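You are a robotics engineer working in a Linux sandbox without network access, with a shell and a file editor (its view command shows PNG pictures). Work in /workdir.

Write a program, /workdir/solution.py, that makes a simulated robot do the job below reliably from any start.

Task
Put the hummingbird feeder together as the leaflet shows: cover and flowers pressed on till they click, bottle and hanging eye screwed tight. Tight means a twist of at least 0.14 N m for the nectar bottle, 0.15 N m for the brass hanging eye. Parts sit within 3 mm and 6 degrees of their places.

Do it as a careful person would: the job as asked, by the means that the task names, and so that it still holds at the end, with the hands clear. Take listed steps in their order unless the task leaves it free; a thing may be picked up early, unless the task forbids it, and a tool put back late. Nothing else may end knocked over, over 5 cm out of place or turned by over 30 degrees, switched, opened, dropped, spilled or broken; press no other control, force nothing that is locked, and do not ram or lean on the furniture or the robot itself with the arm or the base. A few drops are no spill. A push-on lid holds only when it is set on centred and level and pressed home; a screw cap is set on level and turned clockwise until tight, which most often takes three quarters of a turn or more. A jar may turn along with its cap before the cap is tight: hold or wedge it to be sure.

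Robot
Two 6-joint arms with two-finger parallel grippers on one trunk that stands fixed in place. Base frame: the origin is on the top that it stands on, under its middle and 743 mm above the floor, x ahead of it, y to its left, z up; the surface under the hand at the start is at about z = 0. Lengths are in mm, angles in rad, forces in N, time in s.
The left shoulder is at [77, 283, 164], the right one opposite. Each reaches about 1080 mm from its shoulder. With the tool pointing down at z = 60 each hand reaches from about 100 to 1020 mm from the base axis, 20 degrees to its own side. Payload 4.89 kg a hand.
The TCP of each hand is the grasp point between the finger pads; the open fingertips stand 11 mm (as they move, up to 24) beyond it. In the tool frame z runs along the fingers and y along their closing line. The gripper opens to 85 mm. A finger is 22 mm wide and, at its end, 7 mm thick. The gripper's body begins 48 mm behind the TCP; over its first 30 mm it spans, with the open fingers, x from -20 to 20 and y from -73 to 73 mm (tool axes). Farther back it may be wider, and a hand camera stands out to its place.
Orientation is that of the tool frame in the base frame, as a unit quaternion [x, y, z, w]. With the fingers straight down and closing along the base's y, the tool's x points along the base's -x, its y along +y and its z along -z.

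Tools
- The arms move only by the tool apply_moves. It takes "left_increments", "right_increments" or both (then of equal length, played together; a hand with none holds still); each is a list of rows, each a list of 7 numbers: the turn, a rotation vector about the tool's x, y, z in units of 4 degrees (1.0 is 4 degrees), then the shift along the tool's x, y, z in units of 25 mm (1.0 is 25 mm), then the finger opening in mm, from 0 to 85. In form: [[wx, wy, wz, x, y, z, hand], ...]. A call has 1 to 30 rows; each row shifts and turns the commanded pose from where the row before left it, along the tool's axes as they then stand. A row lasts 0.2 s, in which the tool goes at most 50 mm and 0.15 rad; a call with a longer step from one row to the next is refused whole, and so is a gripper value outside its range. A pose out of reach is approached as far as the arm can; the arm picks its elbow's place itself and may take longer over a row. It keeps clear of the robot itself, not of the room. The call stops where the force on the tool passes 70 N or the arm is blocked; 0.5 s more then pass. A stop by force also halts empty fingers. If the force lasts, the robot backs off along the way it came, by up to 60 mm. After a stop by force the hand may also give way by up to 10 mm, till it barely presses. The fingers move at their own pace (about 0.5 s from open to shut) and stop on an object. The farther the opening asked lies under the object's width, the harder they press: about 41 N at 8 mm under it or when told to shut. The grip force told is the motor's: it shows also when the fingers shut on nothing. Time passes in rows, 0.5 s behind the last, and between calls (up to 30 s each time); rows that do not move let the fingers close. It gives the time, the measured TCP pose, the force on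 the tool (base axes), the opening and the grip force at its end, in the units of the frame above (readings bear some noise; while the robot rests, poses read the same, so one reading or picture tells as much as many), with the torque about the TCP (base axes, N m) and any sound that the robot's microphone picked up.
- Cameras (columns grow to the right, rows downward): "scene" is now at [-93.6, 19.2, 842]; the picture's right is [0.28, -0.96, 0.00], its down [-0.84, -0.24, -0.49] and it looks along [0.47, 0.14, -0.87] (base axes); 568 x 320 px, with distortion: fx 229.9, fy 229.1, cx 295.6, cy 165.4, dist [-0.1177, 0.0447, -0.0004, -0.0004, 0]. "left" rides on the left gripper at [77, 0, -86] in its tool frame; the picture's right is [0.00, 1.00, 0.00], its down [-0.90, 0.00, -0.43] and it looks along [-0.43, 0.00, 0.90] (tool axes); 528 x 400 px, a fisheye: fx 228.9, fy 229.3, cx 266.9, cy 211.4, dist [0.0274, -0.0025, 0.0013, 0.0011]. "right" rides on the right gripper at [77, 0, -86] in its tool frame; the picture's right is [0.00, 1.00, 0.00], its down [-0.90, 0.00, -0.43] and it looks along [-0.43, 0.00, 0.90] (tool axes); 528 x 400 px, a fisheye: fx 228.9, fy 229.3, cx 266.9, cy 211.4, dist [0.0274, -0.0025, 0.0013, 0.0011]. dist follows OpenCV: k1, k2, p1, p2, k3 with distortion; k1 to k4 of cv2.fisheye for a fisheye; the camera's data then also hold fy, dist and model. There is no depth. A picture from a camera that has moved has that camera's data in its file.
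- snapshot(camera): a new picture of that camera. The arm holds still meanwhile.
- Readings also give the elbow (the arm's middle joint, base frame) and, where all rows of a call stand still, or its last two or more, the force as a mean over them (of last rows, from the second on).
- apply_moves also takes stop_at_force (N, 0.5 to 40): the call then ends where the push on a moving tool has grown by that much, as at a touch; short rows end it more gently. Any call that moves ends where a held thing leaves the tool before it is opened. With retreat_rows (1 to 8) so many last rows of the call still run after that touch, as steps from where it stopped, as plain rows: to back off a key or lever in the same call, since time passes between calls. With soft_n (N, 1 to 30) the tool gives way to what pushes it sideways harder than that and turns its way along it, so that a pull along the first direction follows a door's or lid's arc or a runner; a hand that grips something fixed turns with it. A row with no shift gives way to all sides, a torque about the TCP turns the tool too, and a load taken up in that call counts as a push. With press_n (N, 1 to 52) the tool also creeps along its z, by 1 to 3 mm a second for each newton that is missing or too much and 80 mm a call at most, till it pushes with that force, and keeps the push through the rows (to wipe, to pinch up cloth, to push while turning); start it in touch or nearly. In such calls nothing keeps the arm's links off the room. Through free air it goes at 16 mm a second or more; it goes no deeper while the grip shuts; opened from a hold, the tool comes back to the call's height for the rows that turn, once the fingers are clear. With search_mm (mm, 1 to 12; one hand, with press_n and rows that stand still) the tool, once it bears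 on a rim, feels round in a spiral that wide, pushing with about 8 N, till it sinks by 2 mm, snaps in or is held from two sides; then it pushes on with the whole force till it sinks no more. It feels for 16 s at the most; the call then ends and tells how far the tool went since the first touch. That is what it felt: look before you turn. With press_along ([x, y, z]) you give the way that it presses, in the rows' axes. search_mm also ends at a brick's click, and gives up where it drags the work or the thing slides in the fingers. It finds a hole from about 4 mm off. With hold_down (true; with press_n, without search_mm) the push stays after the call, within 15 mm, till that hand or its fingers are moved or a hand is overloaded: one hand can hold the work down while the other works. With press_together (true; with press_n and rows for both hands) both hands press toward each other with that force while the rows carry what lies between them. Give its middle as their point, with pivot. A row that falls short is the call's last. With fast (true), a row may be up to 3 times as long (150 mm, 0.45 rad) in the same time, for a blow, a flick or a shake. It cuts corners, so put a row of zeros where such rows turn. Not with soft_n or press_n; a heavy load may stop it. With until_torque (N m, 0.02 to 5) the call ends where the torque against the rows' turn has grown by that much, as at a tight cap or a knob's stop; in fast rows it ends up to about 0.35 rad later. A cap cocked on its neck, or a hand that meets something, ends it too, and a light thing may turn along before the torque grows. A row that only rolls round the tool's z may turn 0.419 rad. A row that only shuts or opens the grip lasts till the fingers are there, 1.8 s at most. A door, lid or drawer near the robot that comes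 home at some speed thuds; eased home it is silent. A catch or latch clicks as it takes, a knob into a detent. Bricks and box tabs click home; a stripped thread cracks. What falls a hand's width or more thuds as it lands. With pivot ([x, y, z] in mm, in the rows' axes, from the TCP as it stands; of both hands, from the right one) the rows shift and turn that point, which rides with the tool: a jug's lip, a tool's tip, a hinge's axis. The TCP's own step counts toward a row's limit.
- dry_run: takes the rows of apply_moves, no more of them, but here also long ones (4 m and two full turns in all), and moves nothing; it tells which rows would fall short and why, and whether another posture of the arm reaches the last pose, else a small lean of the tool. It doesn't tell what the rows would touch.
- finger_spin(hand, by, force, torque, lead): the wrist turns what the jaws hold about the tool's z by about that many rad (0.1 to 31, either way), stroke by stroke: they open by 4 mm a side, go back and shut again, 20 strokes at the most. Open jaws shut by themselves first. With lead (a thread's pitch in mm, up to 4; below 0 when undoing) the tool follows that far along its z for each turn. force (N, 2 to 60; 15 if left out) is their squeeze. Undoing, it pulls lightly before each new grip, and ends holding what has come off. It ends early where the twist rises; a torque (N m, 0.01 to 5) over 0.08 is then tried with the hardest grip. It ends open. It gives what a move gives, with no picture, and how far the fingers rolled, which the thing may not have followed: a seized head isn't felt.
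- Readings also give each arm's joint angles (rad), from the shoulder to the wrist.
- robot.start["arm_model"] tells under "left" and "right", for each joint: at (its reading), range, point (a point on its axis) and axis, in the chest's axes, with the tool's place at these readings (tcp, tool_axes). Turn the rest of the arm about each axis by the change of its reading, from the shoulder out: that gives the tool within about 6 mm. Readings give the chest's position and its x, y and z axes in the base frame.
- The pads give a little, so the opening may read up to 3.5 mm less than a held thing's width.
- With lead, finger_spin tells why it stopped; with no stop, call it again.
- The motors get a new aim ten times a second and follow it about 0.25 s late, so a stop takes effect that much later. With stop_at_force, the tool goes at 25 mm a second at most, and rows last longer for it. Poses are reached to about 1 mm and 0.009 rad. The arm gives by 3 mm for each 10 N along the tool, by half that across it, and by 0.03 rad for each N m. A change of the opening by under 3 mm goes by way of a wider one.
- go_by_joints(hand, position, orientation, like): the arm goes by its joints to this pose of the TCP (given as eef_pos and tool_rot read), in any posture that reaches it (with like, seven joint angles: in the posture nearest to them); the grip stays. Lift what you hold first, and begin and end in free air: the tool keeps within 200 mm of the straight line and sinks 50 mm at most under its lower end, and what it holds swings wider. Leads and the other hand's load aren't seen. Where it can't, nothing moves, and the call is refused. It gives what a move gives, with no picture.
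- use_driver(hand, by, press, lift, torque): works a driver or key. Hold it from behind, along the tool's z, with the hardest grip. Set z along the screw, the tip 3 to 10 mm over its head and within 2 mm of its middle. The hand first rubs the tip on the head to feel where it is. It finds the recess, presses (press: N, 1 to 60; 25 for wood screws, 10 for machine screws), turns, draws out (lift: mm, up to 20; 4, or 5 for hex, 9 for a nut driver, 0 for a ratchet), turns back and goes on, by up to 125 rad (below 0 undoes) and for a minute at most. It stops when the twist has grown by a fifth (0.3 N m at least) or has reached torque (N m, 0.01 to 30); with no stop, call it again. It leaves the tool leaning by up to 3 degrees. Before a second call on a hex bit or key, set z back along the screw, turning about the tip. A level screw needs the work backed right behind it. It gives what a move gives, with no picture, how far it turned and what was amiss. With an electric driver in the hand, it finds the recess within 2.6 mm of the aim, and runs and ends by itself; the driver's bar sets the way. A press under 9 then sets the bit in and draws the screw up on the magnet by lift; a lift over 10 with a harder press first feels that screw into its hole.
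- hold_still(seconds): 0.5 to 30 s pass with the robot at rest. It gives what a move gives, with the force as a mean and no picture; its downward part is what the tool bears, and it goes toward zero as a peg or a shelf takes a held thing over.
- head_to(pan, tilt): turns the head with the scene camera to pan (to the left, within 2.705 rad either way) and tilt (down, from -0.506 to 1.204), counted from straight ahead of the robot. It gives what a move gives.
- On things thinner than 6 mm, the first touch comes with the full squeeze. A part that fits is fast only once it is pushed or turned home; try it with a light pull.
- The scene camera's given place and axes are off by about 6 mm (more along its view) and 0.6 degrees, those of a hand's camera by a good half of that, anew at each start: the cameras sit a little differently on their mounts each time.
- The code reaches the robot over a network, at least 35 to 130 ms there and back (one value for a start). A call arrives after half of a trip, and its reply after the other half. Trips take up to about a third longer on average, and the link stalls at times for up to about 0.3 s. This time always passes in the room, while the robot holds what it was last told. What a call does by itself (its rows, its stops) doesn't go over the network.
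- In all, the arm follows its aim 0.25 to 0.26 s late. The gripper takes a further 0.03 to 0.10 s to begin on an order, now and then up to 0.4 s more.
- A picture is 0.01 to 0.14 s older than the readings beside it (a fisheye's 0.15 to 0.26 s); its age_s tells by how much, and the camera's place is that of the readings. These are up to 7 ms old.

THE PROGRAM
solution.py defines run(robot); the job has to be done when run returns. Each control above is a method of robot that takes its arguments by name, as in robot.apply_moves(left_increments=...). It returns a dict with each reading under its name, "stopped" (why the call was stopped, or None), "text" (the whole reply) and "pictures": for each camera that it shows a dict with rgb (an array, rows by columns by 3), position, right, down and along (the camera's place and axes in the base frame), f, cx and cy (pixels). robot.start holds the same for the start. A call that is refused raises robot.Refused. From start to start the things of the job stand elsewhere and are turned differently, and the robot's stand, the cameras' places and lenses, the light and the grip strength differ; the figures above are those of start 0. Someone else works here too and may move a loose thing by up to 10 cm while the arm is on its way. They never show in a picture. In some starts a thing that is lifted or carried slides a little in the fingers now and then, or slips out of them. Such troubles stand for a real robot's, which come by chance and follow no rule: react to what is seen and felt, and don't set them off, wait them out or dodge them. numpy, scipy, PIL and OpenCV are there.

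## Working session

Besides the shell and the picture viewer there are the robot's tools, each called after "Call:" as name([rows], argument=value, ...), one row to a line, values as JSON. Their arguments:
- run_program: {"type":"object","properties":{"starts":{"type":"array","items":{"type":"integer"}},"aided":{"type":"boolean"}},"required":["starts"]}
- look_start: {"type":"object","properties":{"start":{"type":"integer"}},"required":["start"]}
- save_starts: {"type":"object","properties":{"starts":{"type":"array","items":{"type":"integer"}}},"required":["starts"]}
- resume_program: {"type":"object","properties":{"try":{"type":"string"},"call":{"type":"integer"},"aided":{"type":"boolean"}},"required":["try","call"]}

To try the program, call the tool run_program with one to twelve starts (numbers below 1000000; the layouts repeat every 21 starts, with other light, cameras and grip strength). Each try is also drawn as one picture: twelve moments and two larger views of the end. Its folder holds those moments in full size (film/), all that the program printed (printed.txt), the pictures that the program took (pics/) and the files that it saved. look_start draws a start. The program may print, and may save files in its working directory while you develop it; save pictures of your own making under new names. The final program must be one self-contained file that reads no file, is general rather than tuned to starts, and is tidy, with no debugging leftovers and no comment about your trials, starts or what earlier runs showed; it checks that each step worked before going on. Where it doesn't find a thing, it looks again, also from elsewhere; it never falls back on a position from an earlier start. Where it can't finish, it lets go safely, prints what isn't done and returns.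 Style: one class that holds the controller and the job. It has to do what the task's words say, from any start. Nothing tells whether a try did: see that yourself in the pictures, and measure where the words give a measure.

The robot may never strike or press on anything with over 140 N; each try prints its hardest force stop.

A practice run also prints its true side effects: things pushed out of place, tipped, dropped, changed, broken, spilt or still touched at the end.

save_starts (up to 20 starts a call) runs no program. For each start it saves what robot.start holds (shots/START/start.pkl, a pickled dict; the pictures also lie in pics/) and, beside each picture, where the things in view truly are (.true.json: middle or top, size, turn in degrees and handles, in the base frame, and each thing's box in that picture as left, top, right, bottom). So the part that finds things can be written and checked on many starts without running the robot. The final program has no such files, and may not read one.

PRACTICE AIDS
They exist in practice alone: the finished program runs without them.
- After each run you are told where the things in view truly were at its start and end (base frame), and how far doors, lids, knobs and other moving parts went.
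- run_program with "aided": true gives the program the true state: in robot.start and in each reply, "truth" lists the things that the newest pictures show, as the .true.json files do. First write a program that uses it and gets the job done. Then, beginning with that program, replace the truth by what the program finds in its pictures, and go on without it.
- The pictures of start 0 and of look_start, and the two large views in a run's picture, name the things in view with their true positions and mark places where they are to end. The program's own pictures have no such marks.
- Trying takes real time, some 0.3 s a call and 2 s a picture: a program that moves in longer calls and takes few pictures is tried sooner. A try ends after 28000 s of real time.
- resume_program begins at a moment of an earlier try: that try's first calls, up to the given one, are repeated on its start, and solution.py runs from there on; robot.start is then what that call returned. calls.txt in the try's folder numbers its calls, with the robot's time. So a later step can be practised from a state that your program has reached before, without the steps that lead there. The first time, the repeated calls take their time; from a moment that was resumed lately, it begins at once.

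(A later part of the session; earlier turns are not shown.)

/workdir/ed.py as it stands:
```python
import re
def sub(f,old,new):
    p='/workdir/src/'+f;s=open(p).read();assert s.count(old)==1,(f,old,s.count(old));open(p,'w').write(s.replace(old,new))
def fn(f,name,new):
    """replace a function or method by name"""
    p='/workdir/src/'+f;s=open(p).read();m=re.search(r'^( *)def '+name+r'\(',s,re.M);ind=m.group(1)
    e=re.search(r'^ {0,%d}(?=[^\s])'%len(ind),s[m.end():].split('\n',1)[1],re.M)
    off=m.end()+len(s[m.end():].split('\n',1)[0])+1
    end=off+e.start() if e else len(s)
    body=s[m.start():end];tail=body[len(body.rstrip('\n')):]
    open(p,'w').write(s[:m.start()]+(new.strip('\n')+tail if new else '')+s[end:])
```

```bash
cd /workdir && ls && cat build.sh && wc -l src/* x2.py dev.py ed.py && cat src/a_head* src/b_parts* src/c_camera* src/d_arm*
```

```text
build.sh
col.py
dev.py
drytest.py
e1.py
e10.py
e11.py
e12.py
e13.py
e14.py
e15.py
e2.py
e3.py
e4.py
e5.py
e6.py
e7.py
e8.py
e9.py
ed.py
lib.py
meas.py
mont.py
pics
pr.sh
rect.py
runs
shots
show.py
solution.py
src
start0
t1.py
t10.py
t11.py
t12.py
t2.py
t3.py
t4.py
t5.py
t6.py
t7.py
t8.py
t9.py
tab.py
v
x1.py
x2.py
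#!/bin/bash
# build.sh [tail.py]: solution.py from src (+ a development tail)
cd /workdir; cat src/*.py > solution.py; for t in "$@"; do cat $t >> solution.py; done
   78 src/a_head.py
  136 src/b_parts.py
   82 src/c_camera.py
  149 src/d_arm.py
  192 src/e_vision.py
   85 src/f_edges.py
  170 src/g1_motion.py
  185 src/g2_seeing.py
  200 src/g3_handling.py
  215 src/g4_job.py
   58 x2.py
   58 dev.py
   11 ed.py
 1619 total
"""Puts the hummingbird feeder together: cover, four flowers, bottle, roof, ant moat, hanging eye.

Parts are found by colour in the scene and hand pictures and then measured by fitting their
outlines. Lengths are in mm, angles in rad, forces in N, torques in N m. A frame is a 4 x 4 matrix.
"""
import functools
import itertools
import re
from types import SimpleNamespace

import cv2
import numpy as np
from scipy.spatial.transform import Rotation

UP = np.array([0.0, 0.0, 1.0])
HANDS = ("left", "right")


# ---------------------------------------------------------------- frames

def unit(v):
    v = np.asarray(v, float)
    return v / (np.linalg.norm(v, axis=-1, keepdims=True) + 1e-12)


def turn(vector):
    return Rotation.from_rotvec(vector).as_matrix()


def turn_vector(matrix):
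    return Rotation.from_matrix(matrix).as_rotvec()


def wrap(angle, period=2 * np.pi):
    return (angle + period / 2) % period - period / 2


def heading(angle):
    return np.stack([np.cos(angle), np.sin(angle), np.zeros_like(angle)], -1)


def frame(position=(0, 0, 0), axes=None):
    out = np.eye(4)
    out[:3, 3] = position
    if axes is not None:
        out[:3, :3] = axes
    return out


def inverse(pose):
    return frame(-pose[:3, :3].T @ pose[:3, 3], pose[:3, :3].T)


def apply(pose, points):
    return np.asarray(points, float) @ pose[:3, :3].T + pose[:3, 3]


def shifted(pose, by):
    return frame(pose[:3, 3] + by, pose[:3, :3])


def tilt_of(pose):
    return float(np.arccos(np.clip(pose[2, 2], -1, 1)))


def yaw_of(pose):
    return float(np.arctan2(pose[1, 0], pose[0, 0]))


def gap(a, b):
    """Distance on the table between two frames."""
    return float(np.linalg.norm(a[:2, 3] - b[:2, 3]))


def fingers_down(yaw, lean=0.0):
    """Tool axes: the camera looks towards yaw and the fingers lean that way from straight down."""
    return turn(UP * yaw) @ turn([0, -lean, 0]) @ np.diag([-1.0, 1.0, -1.0])



# ---------------------------------------------------------------- shapes

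def circle(radius, height, count=None, centre=(0, 0)):
    """Points and tangents of a level circle."""
    angles = np.linspace(0, 2 * np.pi, count or int(np.clip(radius * 2.5, 14, 100)), endpoint=False)
    return radius * heading(angles) + [*centre, height], heading(angles + np.pi / 2)


def wire(corners, step=5.0):
    """Points and tangents along straight pieces, the corners left out."""
    points, tangents = [], []
    for a, b in zip(corners[:-1], corners[1:]):
        count = max(1, int(np.linalg.norm(b - a) / step))
        points.append(a + (np.arange(count)[:, None] + 0.5) / count * (b - a))
        tangents.append(np.tile(unit(b - a), (count, 1)))
    return np.vstack(points), np.vstack(tangents)


PERCH = 87.8 * heading(np.arange(17) * np.pi / 8) + 12 * UP
SPOKES = [np.outer([68, 84], heading(np.pi / 4 + k * np.pi / 2)) + 12 * UP for k in range(4)]
HOLES = 46.0 * heading(np.arange(4) * np.pi / 2) + 10.5 * UP
BLOCK = np.array([90.0, 60.0, 10.0])
BLOCK_FOOT = np.array([[1, 1, 0], [-1, 1, 0], [-1, -1, 0], [1, -1, 0], [1, 1, 0]]) * BLOCK
RING = tuple(a[:, [0, 2, 1]] + [0, 0, z] for a, z in zip(circle(12.5, 0, 28), (29.5, 0)))

# Each part is a profile (radius, height) turned about its z axis, with its foot at z = 0.
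# blob: colour, height and radius of the patch it is found by; creases: circles that show as edges;
# lines: other edges; tubes: (points, tangents, radius); bulk: the profile to keep clear of; tipped: tilts at which it can also rest.
SHAPES = {
    "dish": dict(blob=("green", 18, 55), profile=[(0, 0), (64, 0), (65.5, 30), (62.5, 30), (60, 3), (0, 3)],
                 creases=[(65.5, 30), (62.5, 30)], bulk=[(0, 0), (91, 0), (91, 15), (66, 15), (66, 30), (0, 30)],
                 tubes=[(*wire(PERCH, 8), 2.0)] + [(*wire(spoke, 3), 2.0) for spoke in SPOKES]),
    "cover": dict(blob=("red", 10, 55), creases=[(66.7, 10.5), (19.5, 26.8), (15, 26.8)],
                  profile=[(0, 0), (60, 0), (60, 7), (66.7, 7), (66.7, 10.5), (19.5, 10.5), (19.5, 26.8), (15, 26.8),
                           (15, 10.5), (0, 10.5)], lines=[circle(4.8, h[2], 16, h[:2]) for h in HOLES]),
    "flower": dict(blob=("yellow", 14, 12), creases=[(4, 0), (13.3, 20.5)], lines=[circle(2.4, 15.5, 30)],
                   profile=[(0, 0), (4, 0), (4, 9), (11.3, 9), (13, 13), (13.3, 20.5), (2.4, 15.5), (0, 15.5)],
                   tipped=(0.89, 1.52, np.pi)),
    "bottle": dict(blob=("copper", 128, 22), creases=[(27.5, 120), (27.5, 130), (12, 140), (3, 192)],
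                   profile=[(0, 0), (13, 0), (13, 16), (26.5, 40), (26.5, 120), (27.5, 120), (27.5, 130), (12, 130),
                            (12, 140), (3, 140), (3, 192), (0, 192)], tipped=(np.pi / 2,)),
    "roof": dict(blob=("copper", 10, 55), creases=[(71, 1), (12.5, 34.7), (3.2, 34.7)],
                 profile=[(0, 18), (12, 18), (70, 0), (71, 0), (71, 1.5), (12.7, 21), (12.7, 34.7), (0, 34.7)]),
    "cup": dict(blob=("red", 18, 22), creases=[(22, 0), (24, 27.5), (22, 27.5), (7.2, 28), (3.1, 28)],
                profile=[(0, 0), (22, 0), (24, 27.5), (22, 27.5), (20, 2), (7.2, 2), (7.2, 28), (0, 28)],
                bulk=[(0, 0), (24, 0), (24, 28), (0, 28)], tipped=(np.pi / 2, np.pi)),
    "eye": dict(blob=("brass", 10, 10), creases=[(10.8, 0), (11, 11.3)], tubes=[(*RING, 3.0)],
                profile=[(0, 0), (11, 0), (11, 11.3), (4, 11.3), (4, 15), (0, 15)],
                bulk=[(0, 0), (11, 0), (15.5, 24), (15.5, 35), (7, 45), (0, 45)], tipped=(1.83,)),
    "block": dict(blob=("wood", 20, 55), profile=[], creases=[], lines=[wire(BLOCK_FOOT), wire(BLOCK_FOOT + 20 * UP)]),
}
LEAFLET, LEAFLET_SLOPE = np.array([210.0, 96.5, 265.0]), 0.53
ORDER = ("cover", "flower", "flower", "flower", "flower", "bottle", "roof", "cup", "eye")
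NAMES = {"cover": "feeder cover", "flower": "feeding flower", "bottle": "nectar bottle", "roof": "rain roof",
         "cup": "ant moat cup", "eye": "hanging eye", "dish": "nectar dish"}
# Grips on a standing and on a lying part: the height on its axis, how far the fingertips may pass it, the width there.
GRIPS = {"cover": [(20, 7, 39)], "flower": [(16.5, 5, 27), (15, 5, 27)], "bottle": [(135.5, 4, 24), (100, 12, 53)],
         "roof": [(28.5, 5.5, 26)], "cup": [(22, 11, 48), (20, 8, 47)], "eye": [(29.5, 11.5, 6), (29.5, 4, 31)]}
# Height of a part's foot when it misses and bears on the rim, how far it sinks when it finds its way in,
# how far off it may be for that, and the height of its foot when it is home.
FITS = {"cover": (30, 4, 2.5, 23), "flower": (34, 4, 2.2, 25), "bottle": (50, 6, 1.3, 34), "roof": (208, 6, 1.2, 156),
        "cup": (226, 6, 1.0, 191.5), "eye": (226, 3, 0.9, 219.5)}
PITCH, TIGHT = {"bottle": 3.0, "eye": 1.0}, 0.205
CELL, BORDER = 0.25, 30.0


@functools.cache
def distance_table(kind, bulky):
    shape = SHAPES[kind]
    profile = np.array(shape.get("bulk", shape["profile"]) if bulky else shape["profile"], float)
    size = np.ceil((profile.max(0) + [BORDER, 2 * BORDER]) / CELL).astype(int)
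    solid = np.zeros(size[::-1], np.uint8)
    cv2.fillPoly(solid, [np.round((profile + [0, BORDER]) / CELL).astype(np.int32)], 1)
    outside, inside = (cv2.distanceTransform(side, cv2.DIST_L2, cv2.DIST_MASK_PRECISE) for side in (1 - solid, solid))
    return (outside - np.maximum(inside - 1, 0)) * CELL


def distance_to(kind, points, bulky=True):
    """Signed distance of points, given in the thing's own frame, from its surface."""
    if kind == "block":
        beyond = abs(points - BLOCK[2] * UP) - BLOCK
        return np.linalg.norm(np.maximum(beyond, 0), axis=-1) + np.minimum(beyond.max(-1), 0)
    if kind == "leaflet":
        face = (LEAFLET_SLOPE * points[..., 2] - LEAFLET[1] - points[..., 1]) / np.hypot(1, LEAFLET_SLOPE)
        return np.maximum(face, (abs(points) - LEAFLET).max(-1))
    table = distance_table(kind, bulky)
    across, up = np.hypot(points[..., 0], points[..., 1]) / CELL, (points[..., 2] + BORDER) / CELL
    column, row = np.minimum(across, table.shape[1] - 1), np.clip(up, 0, table.shape[0] - 1)
    return table[(row + 0.5).astype(int), (column + 0.5).astype(int)] + np.hypot(across - column, up - row) * CELL * 0.8


@functools.cache
def solids(kind):
    """Convex pieces of a thing, each as its colour and a cloud of points."""
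    if kind == "block":
        rim = np.vstack([wire(BLOCK_FOOT, 30)[0], BLOCK_FOOT])
        return [("wood", np.vstack([rim, rim + 2 * BLOCK[2] * UP]))]
    shape, pieces = SHAPES[kind], []
    for low, high in zip(shape["profile"][:-1], shape["profile"][1:]):
        if high[1] > low[1]:
            colour = shape["blob"][0] if kind != "bottle" else "pink" if low[1] < 120 else "copper" if low[1] < 140 else "brass"
            pieces.append((colour, np.vstack([circle(*end, 20)[0] for end in (low, high)])))
    if kind == "eye":
        beads = RING[0][::2, None] + 3.0 * np.vstack([np.eye(3), -np.eye(3)])
        pieces += [("brass", np.vstack(pair)) for pair in zip(beads, np.roll(beads, 1, 0))]
    return pieces


@functools.cache
def extent(kind):
    """Middle of a thing in its own frame, and the radius of a ball round it."""
    points = np.vstack([cloud for _, cloud in solids(kind)])
    middle = UP * points[:, 2].max() / 2
    return middle, np.linalg.norm(points - middle, axis=1).max()


def middle_of(kind, pose):
    return apply(pose, extent(kind)[0])


def edges_of(kind, camera):
    """Points and tangents of all edges and outlines as seen from this point of the part's frame."""
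    shape = SHAPES[kind]
    curves = [circle(*crease) for crease in shape["creases"]] + shape.get("lines", [])
    away, towards = np.hypot(camera[0], camera[1]) + 1e-6, np.arctan2(camera[1], camera[0])
    for (r0, z0), (r1, z1) in zip(shape["profile"][:-1], shape["profile"][1:]):
        cosine = (r0 + (r1 - r0) * (camera[2] - z0) / (z1 - z0)) / away if z1 - z0 > 4 else 1
        for side in (-1, 1) if abs(cosine) < 1 else ():
            outward = heading(towards + side * np.arccos(cosine))
            curves.append(wire([r0 * outward + z0 * UP, r1 * outward + z1 * UP], 3.0))
    for points, tangents, radius in shape.get("tubes", []):
        across = radius * unit(np.cross(tangents, camera - points))
        curves += [(points + across, tangents), (points - across, tangents)]
    return tuple(np.vstack(part) for part in zip(*curves))


# ---------------------------------------------------------------- cameras

def nudge(step):
    """The frame of a small shift and turn."""
    return frame(step[:3], turn(step[3:]))


def project(view, points, pose=None):
    """Pixels of points given in the base frame, for the view's own camera pose or another."""
    local = apply(inverse(view["pose"] if pose is None else pose), points)
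    k, radius = view["dist"], np.hypot(local[..., 0], local[..., 1]) + 1e-9
    angle = np.arctan2(radius, local[..., 2])
    if view["hand"]:
        scaled = angle * (1 + k[0] * angle ** 2 + k[1] * angle ** 4 + k[2] * angle ** 6 + k[3] * angle ** 8)
    else:
        flat = np.tan(np.minimum(angle, 1.1))
        scaled = flat * (1 + k[0] * flat ** 2 + k[1] * flat ** 4)
    return local[..., :2] * (scaled / radius)[..., None] * view["focal"] + view["centre"]


def rays(view, pixels):
    """Directions in the base frame along which these pixels look."""
    offset = (np.asarray(pixels, float) - view["centre"]) / view["focal"]
    radius = np.linalg.norm(offset, axis=-1) + 1e-9
    angles = np.linspace(0, 1.7 if view["hand"] else 1.1, 400)
    fan = project(view, np.stack([np.sin(angles), 0 * angles, np.cos(angles)], -1), np.eye(4))
    angle = np.interp(radius, (fan[:, 0] - view["centre"][0]) / view["focal"][0], angles)
    return np.concatenate([offset * (np.sin(angle) / radius)[..., None], np.cos(angle)[..., None]], -1) @ view["pose"][:3, :3].T


def at_height(view, pixels, height):
    direction = rays(view, pixels)
    return view["pose"][:3, 3] + direction * ((height - view["pose"][2, 3]) / np.minimum(direction[..., 2:], -1e-3))


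def sample(image, pixels):
    grid = np.asarray(pixels, np.float32).reshape(-1, pixels.shape[-2], 2)
    return cv2.remap(image, grid, None, cv2.INTER_LINEAR).reshape(pixels.shape[:-1] + image.shape[2:])


def behind_fingers(view, points):
    """Which points the gripper hides from its own camera."""
    hidden = np.zeros(points.shape[:-1], bool)
    if not view["hand"]:
        return hidden
    half, tip = view["opening"] / 2, fingertip(view["opening"])
    boxes = [([-11.5, half + 0.5, tip - 40], [11.5, half + 9, tip + 1]), ([-14, half, tip - 62], [14, half + 14, tip - 33]),
             ([-20, half - 2, -75], [20, half + 28, tip - 55]), ([-20, 0, -110], [20, 60, -54])]
    start = apply(inverse(view["tool"]), view["pose"][:3, 3])
    span = apply(inverse(view["tool"]), points) - start + 1e-9
    for (low, high), side in itertools.product(boxes, ([1, 1, 1], [1, -1, 1])):
        a, b = (np.multiply(low, side) - start) / span, (np.multiply(high, side) - start) / span
        enter, leave = np.minimum(a, b).max(-1), np.maximum(a, b).min(-1)
        hidden |= (enter < leave) & (enter < 1) & (leave > 0)
    return hidden


def make_view(picture, correction, robot, hand=None, tool=None, opening=None):
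    """A picture with its camera, the pixels that the fingers leave free, and how far away the robot's balls cover them."""
    axes = Rotation.from_matrix(np.array([picture[key] for key in ("right", "down", "along")], float).T).as_matrix()
    view = dict(pose=frame(picture["position"], axes) @ correction, rgb=np.asarray(picture["rgb"], np.float32),
                focal=np.array([picture["f"], picture["fy"]]), centre=np.array([picture["cx"], picture["cy"]]),
                dist=picture["dist"], hand=hand, tool=tool, opening=opening)
    rows, columns = view["rgb"].shape[:2]
    camera = view["pose"][:3, 3]
    direction = rays(view, np.stack(np.meshgrid(np.arange(0, columns, 4), np.arange(0, rows, 4)), -1) + 1.5)
    free = ~behind_fingers(view, camera + 1000 * direction) & (direction @ axes[:, 2] > (0.42 if hand else 0.5))
    distance = np.linalg.norm(robot[:, :3] - camera, axis=1)
    covers = direction @ (robot[:, :3] - camera).T > np.sqrt(np.maximum(distance ** 2 - robot[:, 3] ** 2, 0))
    depth = np.where(covers, distance, 5000.0).min(-1)
    ground = camera[:2] - direction[..., :2] * camera[2] / np.minimum(direction[..., 2:], -1e-3)
    view["table"] = free & (depth > 4000) & (abs(ground - [300, 120]) < [240, 400]).all(-1)
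    for key, coarse in (("free", free), ("depth", depth)):
        view[key] = cv2.resize(coarse.astype(np.float32), (columns, rows), interpolation=cv2.INTER_NEAREST)
    return view


def uncovered(view, pixels, distance):
    """How free of the robot these pixels are, for things at this distance."""
    return sample(view["free"], pixels) * (sample(view["depth"], pixels) > distance)

# ---------------------------------------------------------------- arms

SIDE, OTHER = {"left": 1.0, "right": -1.0}, {"left": "right", "right": "left"}
UPPER_ARM, FOREARM, WRIST_OFFSET, WRIST_LINK, TOOL_LENGTH = 425.0, 392.0, 134.0, 100.0, 242.0
ROLL_LIMIT, PARKING_RADIUS, PARKING_HEIGHT, HOVER = 2.95, 490.0, 540.0, 75.0
CAMERA = frame([77.0, 0.0, -86.2], np.array([[0, 1, 0], [-0.9026, 0, -0.4305], [-0.4305, 0, 0.9026]]).T)
CAMERA_SLANT = 0.445
YAWS = np.arange(24) * np.pi / 12
# Where each hand's camera looks over the table from: x, y and the way it faces.
LOOKOUTS = {"right": [(20, -170, 1.9), (130, -150, 2.0), (430, -200, 0.2), (420, 60, 0.3), (260, 140, 1.0)],
            "left": [(420, 230, -0.2), (420, 560, 0.0)]}
MAST = np.array([[0, 0, -20, 0, 0, 20, 48], [-95, 0, 100, 60, 0, 100, 30], [0, 0, 100, -160, 0, 840, 20]], float)


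def fingertip(opening):
    """How far the fingertips stand beyond the TCP at this opening."""
    return float(np.sqrt(57.5 ** 2 - (opening / 2 - 5.7) ** 2) - 33.0)


def hand_balls(opening):
    """The gripper and its camera as balls (x, y, z, radius) in the tool frame."""
    tip, half = fingertip(opening), opening / 2
    balls = [(0, 0, -68, 22), (0, 0, -100, 40), (80, 0, -97, 20), (55, 0, -112, 15), (-45, 0, -100, 21)]
    for side in (-1, 1):
        balls += [(x, side * (half + 3.5), tip - z, 3.5) for x in (-7.5, 0, 7.5) for z in (3.5, 10)]
        balls += [(x, side * (half + 5), tip - z, 5.5) for x in (-5.5, 5.5) for z in (18, 28)]
        balls += [(0, side * (half + 13), tip - 42, 14), (0, side * (half + 16), tip - 58, 17),
                  (0, side * (38 + half / 3), -68, 22), (0, side * 30, -75, 24)]
    return np.array(balls, float)


def arm_plane(shoulder, side, position, tool_z):
    """Forward and inward directions of the arm's plane and the direction of the last wrist link."""
    reach = position - TOOL_LENGTH * tool_z - shoulder
    radius = np.maximum(np.hypot(reach[..., 0], reach[..., 1]), WRIST_OFFSET + 1e-3)
    azimuth = np.arctan2(reach[..., 1], reach[..., 0]) + side * np.arcsin(WRIST_OFFSET / radius)
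    forward, inward = heading(azimuth), heading(azimuth - side * np.pi / 2)
    return forward, inward, side * np.cross(inward, tool_z)


def roll_of(shoulder, side, poses):
    """Angle of the last joint, counted anticlockwise from above when the fingers point down."""
    tool_x, tool_z = poses[..., :3, 0], poses[..., :3, 2]
    link = unit(arm_plane(shoulder, side, poses[..., :3, 3], tool_z)[2])
    return np.arctan2((np.cross(link, tool_x) * tool_z).sum(-1), -(link * tool_x).sum(-1))


def poses_with_roll(shoulder, side, position, tool_z, roll):
    link = unit(arm_plane(shoulder, side, position, tool_z)[2])
    tool_x = np.cross(tool_z, link) * np.sin(roll)[:, None] - link * np.cos(roll)[:, None]
    poses = np.tile(np.eye(4), (len(roll), 1, 1))
    poses[:, :3] = np.stack([tool_x, np.cross(tool_z, tool_x), tool_z, position], -1)
    return poses


def arm_links(shoulder, side, poses):
    """Elbow-up solution for each pose: the links as capsules (end, end, radius), and if it exists."""
    position, tool_z = poses[:, :3, 3], poses[:, :3, 2]
    forward, inward, link = arm_plane(shoulder, side, position, tool_z)
    wrist3 = position - TOOL_LENGTH * tool_z
    wrist2 = wrist3 - WRIST_LINK * unit(link)
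    wrist1 = wrist2 - (WRIST_OFFSET - 7) * inward
    out, up = ((wrist1 - shoulder) * forward).sum(-1), wrist1[:, 2] - shoulder[2]
    bend = np.arccos(np.clip((out ** 2 + up ** 2 - UPPER_ARM ** 2 - FOREARM ** 2) / (2 * UPPER_ARM * FOREARM), -1, 1))
    pitch = np.arctan2(out, up) - np.arctan2(FOREARM * np.sin(bend), UPPER_ARM + FOREARM * np.cos(bend))
    elbow = shoulder + UPPER_ARM * (np.sin(pitch)[:, None] * forward + np.cos(pitch)[:, None] * UP)
    wrist_angle = pitch + bend + np.arctan2(link[:, 2], (link * forward).sum(-1))
    exists = ((np.linalg.norm((wrist3 - shoulder)[:, :2], axis=1) > WRIST_OFFSET + 25) & (bend > 0.35) & (bend < 2.8)
              & (pitch > -1.3) & (wrist_angle > -0.9) & (wrist_angle < 4.4) & (forward[:, 0] > -0.97)
              & (np.linalg.norm(link, axis=1) > 0.4) & (abs(roll_of(shoulder, side, poses)) < ROLL_LIMIT))
    top = np.broadcast_to(shoulder, position.shape)
    links = [(top - 150 * UP, top + 10 * UP, 68), (top, top + 150 * inward, 64),
             (top + 138 * inward, elbow + 138 * inward, 52), (elbow + 150 * inward, elbow, 62),
             (elbow + 7 * inward, wrist1, 46), (wrist1 - 15 * inward, wrist2, 44),
             (wrist2 - 20 * unit(link), wrist3, 44), (wrist3 - 10 * tool_z, position - 120 * tool_z, 42)]
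    return np.stack([np.column_stack([a, b, np.full(len(a), r)]) for a, b, r in links], 1), exists


def link_balls(links):
    steps = np.linspace(0, 1, 8)[:, None]
    centres = links[..., None, :3] * (1 - steps) + links[..., None, 3:6] * steps
    radii = np.broadcast_to(links[..., None, 6:], centres.shape[:-1] + (1,))
    return np.concatenate([centres, radii], -1).reshape(links.shape[:-2] + (-1, 4))


def placed_balls(poses, balls):
    centres = np.einsum("nij,kj->nki", poses[:, :3, :3], balls[:, :3]) + poses[:, None, :3, 3]
    return np.concatenate([centres, np.broadcast_to(balls[:, 3:], centres.shape[:2] + (1,))], -1)


def capsule_room(balls, capsules):
    """Least room between the balls (n, k, 4) and the capsules ((n,) m, 7), for each n."""
    start, span = capsules[..., None, :, :3], capsules[..., None, :, 3:6] - capsules[..., None, :, :3]
    offset = balls[:, :, None, :3] - start
    along = np.clip((offset * span).sum(-1) / ((span * span).sum(-1) + 1e-9), 0, 1)
    room = np.linalg.norm(offset - along[..., None] * span, axis=-1) - capsules[..., None, :, 6] - balls[:, :, 3:]
    return room.min((1, 2))



def straight(start, end, step=20.0, swing=0.12):
    """Poses along the straight way between two frames, the first left out."""
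    shift, rotation = end[:3, 3] - start[:3, 3], turn_vector(end[:3, :3] @ start[:3, :3].T)
    count = int(max(np.linalg.norm(shift) / step, np.linalg.norm(rotation) / swing)) + 1
    return np.array([frame(start[:3, 3] + shift * part, turn(rotation * part) @ start[:3, :3])
                     for part in np.arange(1, count + 1) / count])


def swept(shoulder, side, corners, step):
    """Poses along legs that are even in radius, bearing, height, roll and lean, eased at each corner."""
    def poses_at(rows):
        position = shoulder * [1, 1, 0] + rows[:, :1] * heading(rows[:, 1]) + rows[:, 2:3] * UP
        return poses_with_roll(shoulder, side, position, unit(rows[:, 4:]), rows[:, 3])

    legs = [corners[:1]]
    for a, b in zip(corners[:-1], corners[1:]):
        trial = poses_at(np.linspace(a, b, 9))
        shifts = np.linalg.norm(np.diff(trial[:, :3, 3], axis=0), axis=1)
        swings = Rotation.from_matrix(trial[1:, :3, :3] @ trial[:-1, :3, :3].transpose(0, 2, 1)).magnitude()
        length = 8 * max(shifts.max() / step, swings.max() / 0.125)
        if length > 0.01:
            pace = np.array([0.3, 0.6] + [1.0] * int(max(np.ceil(length - 1.8), 0)) + [0.6, 0.3, 0.0])
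            legs.append(a + np.cumsum(pace)[:, None] / pace.sum() * (b - a))
    return poses_at(np.vstack(legs))


def routes(shoulder, side, start, goal, step):
    """Ways between two poses, the shortest first: direct, over a height, and drawn in or out."""
    ends = []
    for pose in (start, goal):
        reach = pose[:3, 3] - shoulder
        ends.append([np.hypot(*reach[:2]), np.arctan2(reach[1], reach[0]), pose[2, 3], roll_of(shoulder, side, pose),
                     *pose[:3, 2]])
    a, b = np.array(ends)
    yield swept(shoulder, side, np.array([a, b]), step)
    top = max(a[2], b[2])
    for radius, height in itertools.product((None, a[0], b[0], 300, 480, 600), top + np.array([0, 40, 90, 160, 260, 360])):
        corners = np.array([a, a, a, b, b, b])
        corners[1:5, 2] = height
        if radius:
            corners[2:4, 0] = radius
        yield swept(shoulder, side, corners, step)


def view_poses(target, distance, slant):
    """Tool poses all round a point, with the hand's camera aimed at it, slant from straight down."""
    all_axes = [fingers_down(yaw, slant - CAMERA_SLANT) for yaw in YAWS]
    return np.array([frame(target - axes @ (distance * CAMERA[:3, 2] + CAMERA[:3, 3]), axes) for axes in all_axes])
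```

```bash
cd /workdir && cat src/e_vision* src/f_edges*
```

```text
# ---------------------------------------------------------------- finding things by colour

# Hue from, hue to (degrees), least and most saturation, with the table taken as white.
COLOURS = {"red": (-16, 11, 0.42, 2), "copper": (11, 25, 0.42, 2), "wood": (21, 35, 0.45, 2), "yellow": (35, 62, 0.4, 2),
           "brass": (34, 62, 0.36, 2), "green": (85, 190, 0.16, 2), "pink": (-70, 9, 0.14, 0.68), "ink": (-20, 30, 0.3, 2)}
# Spots (across, up) on the leaflet's face: the green dish, the big round roof, other drawings; blank paper.
SPOTS = [(-155, 185), (103, 40), (-52, 198), (52, 183), (-153, 128), (-52, 118), (-100, 52), (-100, 25), (-52, 91)]
BLANKS = [(155, 120), (0, 40), (-165, 40), (48, 35), (160, 40), (-103, 122), (0, 120), (105, 110), (112, 195), (-50, 45)]
SIGHT_STEPS = np.concatenate([np.geomspace(2, 60, 16), np.arange(75, 300, 15), np.arange(300, 800, 40)])


def develop(view):
    """Adds hue, saturation and value against the table's white, brightness against the table nearby, and edge tones."""
    pixels = view["rgb"][::4, ::4][view["table"]] + 1.0
    plain = pixels[np.log(pixels).std(1) < 0.2]
    plain = plain[plain.mean(1) > 0.6 * np.percentile(plain.mean(1), 80)] if len(plain) > 50 else np.full((1, 3), 160.0)
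    balanced = cv2.GaussianBlur(view["rgb"], (0, 0), 0.6) / np.median(plain, 0).astype(np.float32)
    _, saturation, value = view["hsv"] = cv2.split(cv2.cvtColor(balanced, cv2.COLOR_RGB2HSV))
    grey = (saturation < 0.3) * view["free"] + 1e-4
    nearby = cv2.GaussianBlur(value * grey, (0, 0), 7) / cv2.GaussianBlur(grey, (0, 0), 7)
    view["bright"] = np.clip((value / (nearby + 1e-3) - 0.7) / 0.25, 0, 1)
    view["tones"] = balanced @ np.array([[0.17, 0.17, 0.17], [1, -1, 0], [0.5, 0.5, -1]], np.float32).T
    return view


def evidence(view, colour):
    """How much each pixel looks like this colour, from 0 to 1."""
    if colour not in view:
        (hue, saturation, value), (first, last, least, most) = view["hsv"], COLOURS[colour]
        inside = (last - first) / 2 - abs(wrap(hue - (first + last) / 2, 360))
        steps = [inside / 6, (saturation - least) / (0.6 * least), (most - saturation) / 0.15, (value - 0.14) / 0.08]
        shade = {"yellow": 0.7 + 0.3 * view["bright"], "brass": 1 - 0.45 * view["bright"]}.get(colour, 1)
        view[colour] = (np.clip(np.min(steps, axis=0) + 0.5, 0, 1) * shade * view["free"]).astype(np.float32)
    return view[colour]


def hidden(points, camera, things, slack=-0.7):
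    """Which points lie behind one of these things, as seen from the camera."""
    span = camera - points
    reach = np.minimum(SIGHT_STEPS / np.linalg.norm(span, axis=-1, keepdims=True), 0.9)
    ray = points[..., None, :] + reach[..., None] * span[..., None, :]
    blocked = np.zeros(points.shape[:-1], bool)
    for thing in things:
        blocked |= (distance_to(thing.kind, apply(inverse(thing.pose), ray), False) < slack).any(-1)
    return blocked


def in_sight(view, points, things=()):
    camera, pixels = view["pose"][:3, 3], project(view, points)
    framed = ((pixels > 3) & (pixels < np.array(view["free"].shape[::-1]) - 4)).all(-1)
    framed &= unit(points - camera) @ view["pose"][:3, 2] > (0.43 if view["hand"] else 0.5)
    framed &= sample(view["depth"], pixels) > np.linalg.norm(points - camera, axis=-1)
    return framed & ~behind_fingers(view, points) & ~hidden(points, camera, things)


def window(view, kind, pose):
    """The colours round a thing's place in a picture, enlarged or shrunk to a handy size."""
    middle, radius = middle_of(kind, pose), extent(kind)[1]
    if tilt_of(pose) > 0.3:
        middle = patch_of(kind, pose)
    distance = np.linalg.norm(middle - view["pose"][:3, 3])
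    zoom = 20 / (view["focal"][0] * radius / distance)
    corner = project(view, middle) - 40 / zoom
    pixels = np.stack(np.meshgrid(np.arange(80), np.arange(80)), -1) / zoom + corner
    free = uncovered(view, pixels, distance)
    colours = {colour: free * sample(evidence(view, colour), pixels) for colour in dict(solids(kind))}
    return dict(view=view, corner=corner, zoom=zoom, colours=colours, any=np.max(list(colours.values()), axis=0),
                free=free, weight=min(1.0, 12 * radius / distance))


def likeness(windows, kind, pose, doubt=0.0):
    """Overlap of a thing's outline with its colours, averaged over the views in which it shows."""
    total, weights, clouds = 0.0, doubt + 1e-6, solids(kind)
    points = apply(pose, np.vstack([cloud for _, cloud in clouds]))
    for part in windows:
        pixels = np.round((project(part["view"], points) - part["corner"]) * part["zoom"] * 16).astype(np.int32)
        mask, first, colours = np.zeros((80, 80), np.uint8), 0, list(part["colours"])
        for colour, cloud in clouds:
            cv2.fillConvexPoly(mask, cv2.convexHull(pixels[first:first + len(cloud)]), 1 + colours.index(colour), shift=4)
            first += len(cloud)
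        around = (cv2.dilate(mask, np.ones((9, 9), np.uint8)) > 0) & (mask == 0)
        area = part["free"][mask > 0].sum()
        inside = sum(part["colours"][colour][mask == 1 + number].sum() for number, colour in enumerate(colours))
        weight = part["weight"] * area / max(np.count_nonzero(mask), 1)
        total += weight * (inside / (area + 1e-6) - part["any"][around].sum() / (part["free"][around].sum() + 1))
        weights += weight
    return total / weights


def climb(score, start, steps, halvings=3):
    """Pattern search for a peak of the score. Gives its height and its place."""
    place, steps = np.array(start, float), np.diag(steps)
    best = score(place)
    for _ in range(halvings + 1):
        for _ in range(6):
            before = best
            for step in steps:
                for trial in (place + step, place - step):
                    value = score(trial)
                    if value > best:
                        best, place = value, trial
                        break
            if best == before:
                break
        steps = steps / 2
    return best, place


def blobs(view, colour, height, smallest, largest):
    """Places at this height of the patches of a colour whose thickness is right, as radii in mm."""
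    depth = cv2.GaussianBlur(cv2.distanceTransform((evidence(view, colour) > 0.3).astype(np.uint8), cv2.DIST_L2, 3), (0, 0), 0.8)
    rows, columns = np.nonzero((depth >= cv2.dilate(depth, np.ones((7, 7), np.uint8))) & (depth > 0.55))
    points = at_height(view, np.column_stack([columns, rows]), height)
    radius = depth[rows, columns] * np.linalg.norm(points - view["pose"][:3, 3], axis=1) / view["focal"][0]
    return points[(radius > smallest) & (radius < largest) & (np.hypot(points[:, 0] - 200, points[:, 1] - 100) < 720)]


def patch_of(kind, pose):
    """The middle of the coloured patch that a thing is found by."""
    return apply(pose, SHAPES[kind]["blob"][1] * UP)


def resting(kind, place, tilt, bearing, floor=0.0):
    """Pose of a thing that rests on the floor with its patch over this place and its axis tipped towards a bearing."""
    axes = turn(UP * bearing) @ turn([0, tilt, 0]) @ turn(UP * np.pi / 2)
    lowest = min((cloud @ axes[2]).min() for _, cloud in solids(kind))
    return frame([*(place[:2] - axes[:2, 2] * SHAPES[kind]["blob"][1]), floor - lowest], axes)


def candidates(kind, views, things, tilt=0.0, floor=0.0, wanted=lambda place: True):
    """Wanted places where the views agree on a thing of this kind at this tilt, the likeliest first, as (score, pose)."""
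    colour, _, radius = SHAPES[kind]["blob"]
    height, seeds = patch_of(kind, resting(kind, UP, tilt, 0.0, floor))[2], []
    for seed in np.vstack([blobs(view, colour, height, 0.25 * radius, 1.7 * radius) for view in views]):
        if all(np.linalg.norm(seed - other) > 0.6 * radius for other in seeds) and wanted(seed):
            seeds.append(seed)
    sideways = 0 < tilt < 3
    bearings = np.arange(8) * np.pi / (4 if sideways else 8) if sideways or kind in ("block", "eye") else [0.0]
    sights = np.array([in_sight(view, np.reshape(seeds, (-1, 3)), things) for view in views]).T if seeds else []
    starts = []
    for seed, sight in zip(seeds, sights):
        windows = [window(view, kind, resting(kind, seed, tilt, 0.0, floor)) for view, shows in zip(views, sight) if shows]
        doubt = 0.5 * np.mean([part["weight"] for part in windows] or [1]) * (len(views) > 2)
        scores = [likeness(windows, kind, resting(kind, seed, tilt, bearing, floor), doubt) for bearing in bearings]
        starts += [(scores[k], windows, doubt, [*seed[:2], bearings[k]]) for k in np.argsort(scores)[::-1][:1 + 3 * sideways]]
    found, free = [], 2 + (len(bearings) > 1)
    for _, windows, doubt, start in sorted(starts, key=lambda start: -start[0])[:4 if radius > 30 else 10]:
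        def pose_at(place):
            return resting(kind, place, tilt, [*place, 0.0][2], floor)
        score, place = climb(lambda place: likeness(windows, kind, pose_at(place), doubt), start[:free],
                             [0.3 * radius, 0.3 * radius, 0.3][:free])
        found.append((score, pose_at(place)))
    kept = []
    for score, pose in sorted(found, key=lambda entry: -entry[0]):
        if all(np.linalg.norm(patch_of(kind, pose) - patch_of(kind, other)) > 1.5 * radius for _, other in kept):
            kept.append((score, pose))
    return kept


def find_leaflet(views, in_front):
    """The share of the leaflet's drawings that agrees with the views, and its pose, which leaves these points in front."""
    flat = np.array(SPOTS + BLANKS, float)
    face = np.column_stack([flat[:, 0], LEAFLET_SLOPE * flat[:, 1] - LEAFLET[1], flat[:, 1]])
    maps = [{colour: cv2.GaussianBlur(evidence(view, colour), (0, 0), 1.5) for colour in ("ink", "green")} for view in views]

    def score(places):
        places = np.reshape(places, (-1, 3))
        across, back = heading(places[:, 2])[:, None], heading(places[:, 2] + np.pi / 2)[:, None]
        points = (places * [1, 1, 0])[:, None] + face[:, :1] * across + face[:, 1:2] * back + face[:, 2:] * UP
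        total, seen = np.zeros((2,) + points.shape[:2])
        for view, colours in zip(views, maps):
            pixels = project(view, points)
            facing = unit(view["pose"][:3, 3] - points[:, 1]) * (LEAFLET_SLOPE * UP - back[:, 0])
            shows = uncovered(view, pixels, np.linalg.norm(points - view["pose"][:3, 3], axis=-1))
            shows *= facing.sum(1, keepdims=True) > 0.25
            value = sample(colours["ink"], pixels)
            value[:, 0] = sample(colours["green"], pixels[:, :1])[:, 0]
            total, seen = total + shows * value, seen + shows
        share = total / (seen + 0.3)
        behind = (((in_front - places[:, None]) * back).sum(-1) > -40).any(1)
        return share[:, :len(SPOTS)].mean(1) - 1.5 * share[:, len(SPOTS):].mean(1) - behind

    disc = face[1]
    anchors = np.vstack([blobs(view, "ink", disc[2], 10, 40) for view in views] + [np.zeros((1, 3))])
    yaws = np.arange(72) * np.pi / 36
    offsets = disc[0] * heading(yaws) + disc[1] * heading(yaws + np.pi / 2)
    places = ((anchors[:, None] - offsets) * [1, 1, 0] + yaws[:, None] * UP).reshape(-1, 3)
    best, place = max((climb(lambda place: score(place)[0], start, [6, 6, 0.04], 2)
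                       for start in places[np.argsort(-score(places))[:3]]), key=lambda entry: entry[0])
    return best, frame([*place[:2], 0], turn(UP * place[2]))


# ---------------------------------------------------------------- measuring things by their edges

def nearest_edges(view, pixels, normals, reach):
    """For each pixel, how far along its normal the likeliest edge lies, and how clear that edge is (0 to 1)."""
    offsets = np.arange(-reach - 1.5, reach + 1.6, 0.5)
    tones = sample(view["tones"], pixels[:, None] + offsets[:, None] * normals[:, None])
    change, offsets = np.linalg.norm(tones[:, 4:] - tones[:, :-4], axis=-1), offsets[2:-2]
    before, here, after = change[:, :-2], change[:, 1:-1], change[:, 2:]
    merit = np.sqrt(here) * ((here >= before) & (here > after)) * np.exp(-(offsets[1:-1] / reach) ** 2)
    pick = np.arange(len(pixels)), merit.argmax(1)
    fraction = 0.25 * (after - before)[pick] / np.maximum((2 * here - before - after)[pick], 1e-6)
    return offsets[1:-1][pick[1]] + np.clip(fraction, -0.3, 0.3), np.clip(here[pick] / 0.12, 0, 1) ** 2 * (merit[pick] > 0)


def pixel_rates(view, points, normals, pivot):
    """How fast points move along their normals in the picture, for each shift along and turn about the pivot's axes."""
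    axes = pivot[:3, :3].T
    moves = np.concatenate([np.broadcast_to(axes, (len(points), 3, 3)), np.cross(axes, (points - pivot[:3, 3])[:, None])], 1)
    return ((project(view, points[:, None] + 1e-4 * moves) - project(view, points)[:, None]) * normals[:, None]).sum(-1) * 1e4


def fit_edges(views, groups, scene, camera_spread=None, reaches=(5, 3, 2, 1.5)):
    """Moves groups of things until their edges lie on those in the views. Gives the share of edges that agrees.

    A group is (things, pivot, spread): it moves as one, by shifts along and turns about the pivot's axes that are
    about as large as the six spreads. With camera_spread the views' one camera is corrected too.
    """
    spread = np.concatenate([group[2] for group in groups] + [camera_spread or np.zeros(6)]) + 1e-6
    moved, sights, agreement = np.zeros(len(spread)), [], 0.0
    for view, (number, (members, pivot, _)) in itertools.product(views, enumerate(groups)):
        for thing in members:
            points, tangents = edges_of(thing.kind, apply(inverse(thing.pose), view["pose"][:3, 3]))
            shows = in_sight(view, apply(thing.pose, points), [thing] + [other for other in scene if other is not thing])
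            if shows.sum() > 4:
                sights.append((view, number, pivot, thing, points[shows], tangents[shows]))
    for reach in reaches if sights else ():
        rates, misses, weights = [], [], []
        for view, number, pivot, thing, local, tangents in sights:
            points = apply(thing.pose, local)
            pixels = project(view, points)
            normals = unit(project(view, apply(thing.pose, local + 0.1 * tangents)) - pixels)[:, ::-1] * [1, -1]
            rate = np.zeros((len(points), len(spread)))
            rate[:, 6 * number:6 * number + 6] = pixel_rates(view, points, normals, pivot)
            rate[:, -6:] = -pixel_rates(view, points, normals, view["pose"])
            for series, value in zip((rates, misses, weights), (rate, *nearest_edges(view, pixels, normals, reach))):
                series.append(value)
        rates, misses, weights = np.vstack(rates) * spread, np.concatenate(misses), np.concatenate(weights)
        step = np.zeros(len(spread))
        for scale in np.array([0.7, 0.4, 0.3, 0.3]) * reach:
            trusted = rates.T * weights / (1 + ((misses - rates @ step) / scale) ** 2) ** 2
            step = np.linalg.solve(trusted @ rates + np.eye(len(spread)), trusted @ misses - moved)
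        moved += step
        agreement = np.mean((weights > 0.1) & (abs(misses - rates @ step) < 0.8))
        steps = (step * spread).reshape(-1, 6)
        for (members, pivot, _), motion in zip(groups, steps):
            for thing in members:
                thing.pose = pivot @ nudge(motion) @ inverse(pivot) @ thing.pose
        for view in views:
            view["pose"] = view["pose"] @ nudge(steps[-1])
    return agreement


def spin_into_place(views, things):
    """Turns things about the first one's axis until their spokes, holes and flowers lie on edges in the views."""
    centre, curves = frame(things[0].pose[:3, 3]), []
    for thing in things:
        shape = SHAPES[thing.kind]
        marks = [(points + side * radius * np.cross(tangents, UP), tangents)
                 for points, tangents, radius in shape.get("tubes", [])[1:] for side in (-1, 1)]
        marks += [circle(13.3, 20.5, 20), circle(2.4, 15.5, 12)] if thing.kind == "flower" else shape.get("lines", [])
        curves += [apply(inverse(centre) @ thing.pose, [points, points + 0.1 * tangents]) for points, tangents in marks]
    spins = np.arange(-120, 120) * np.pi / 120
    points, ahead = np.einsum("sij,cpj->cspi", turn(spins[:, None] * UP), np.concatenate(curves, 1)) + centre[:3, 3]
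    clarity = np.zeros(len(spins))
    for view in views:
        pixels = project(view, points)
        normals = 1.2 * unit(project(view, ahead) - pixels)[..., ::-1] * [1, -1]
        change = np.linalg.norm(sample(view["tones"], pixels + normals) - sample(view["tones"], pixels - normals), axis=-1)
        clarity += (np.minimum(change, 0.2) * sample(view["free"], pixels + normals) * sample(view["free"], pixels - normals)).sum(1)
    best = spins[np.argmax(clarity)]
    best = max(wrap(best + YAWS[::6]), key=lambda spin: np.interp(spin, spins, clarity) * (1 - 0.1 * abs(spin)))
    for thing in things:
        thing.pose = centre @ frame(axes=turn(UP * best)) @ inverse(centre) @ thing.pose
```

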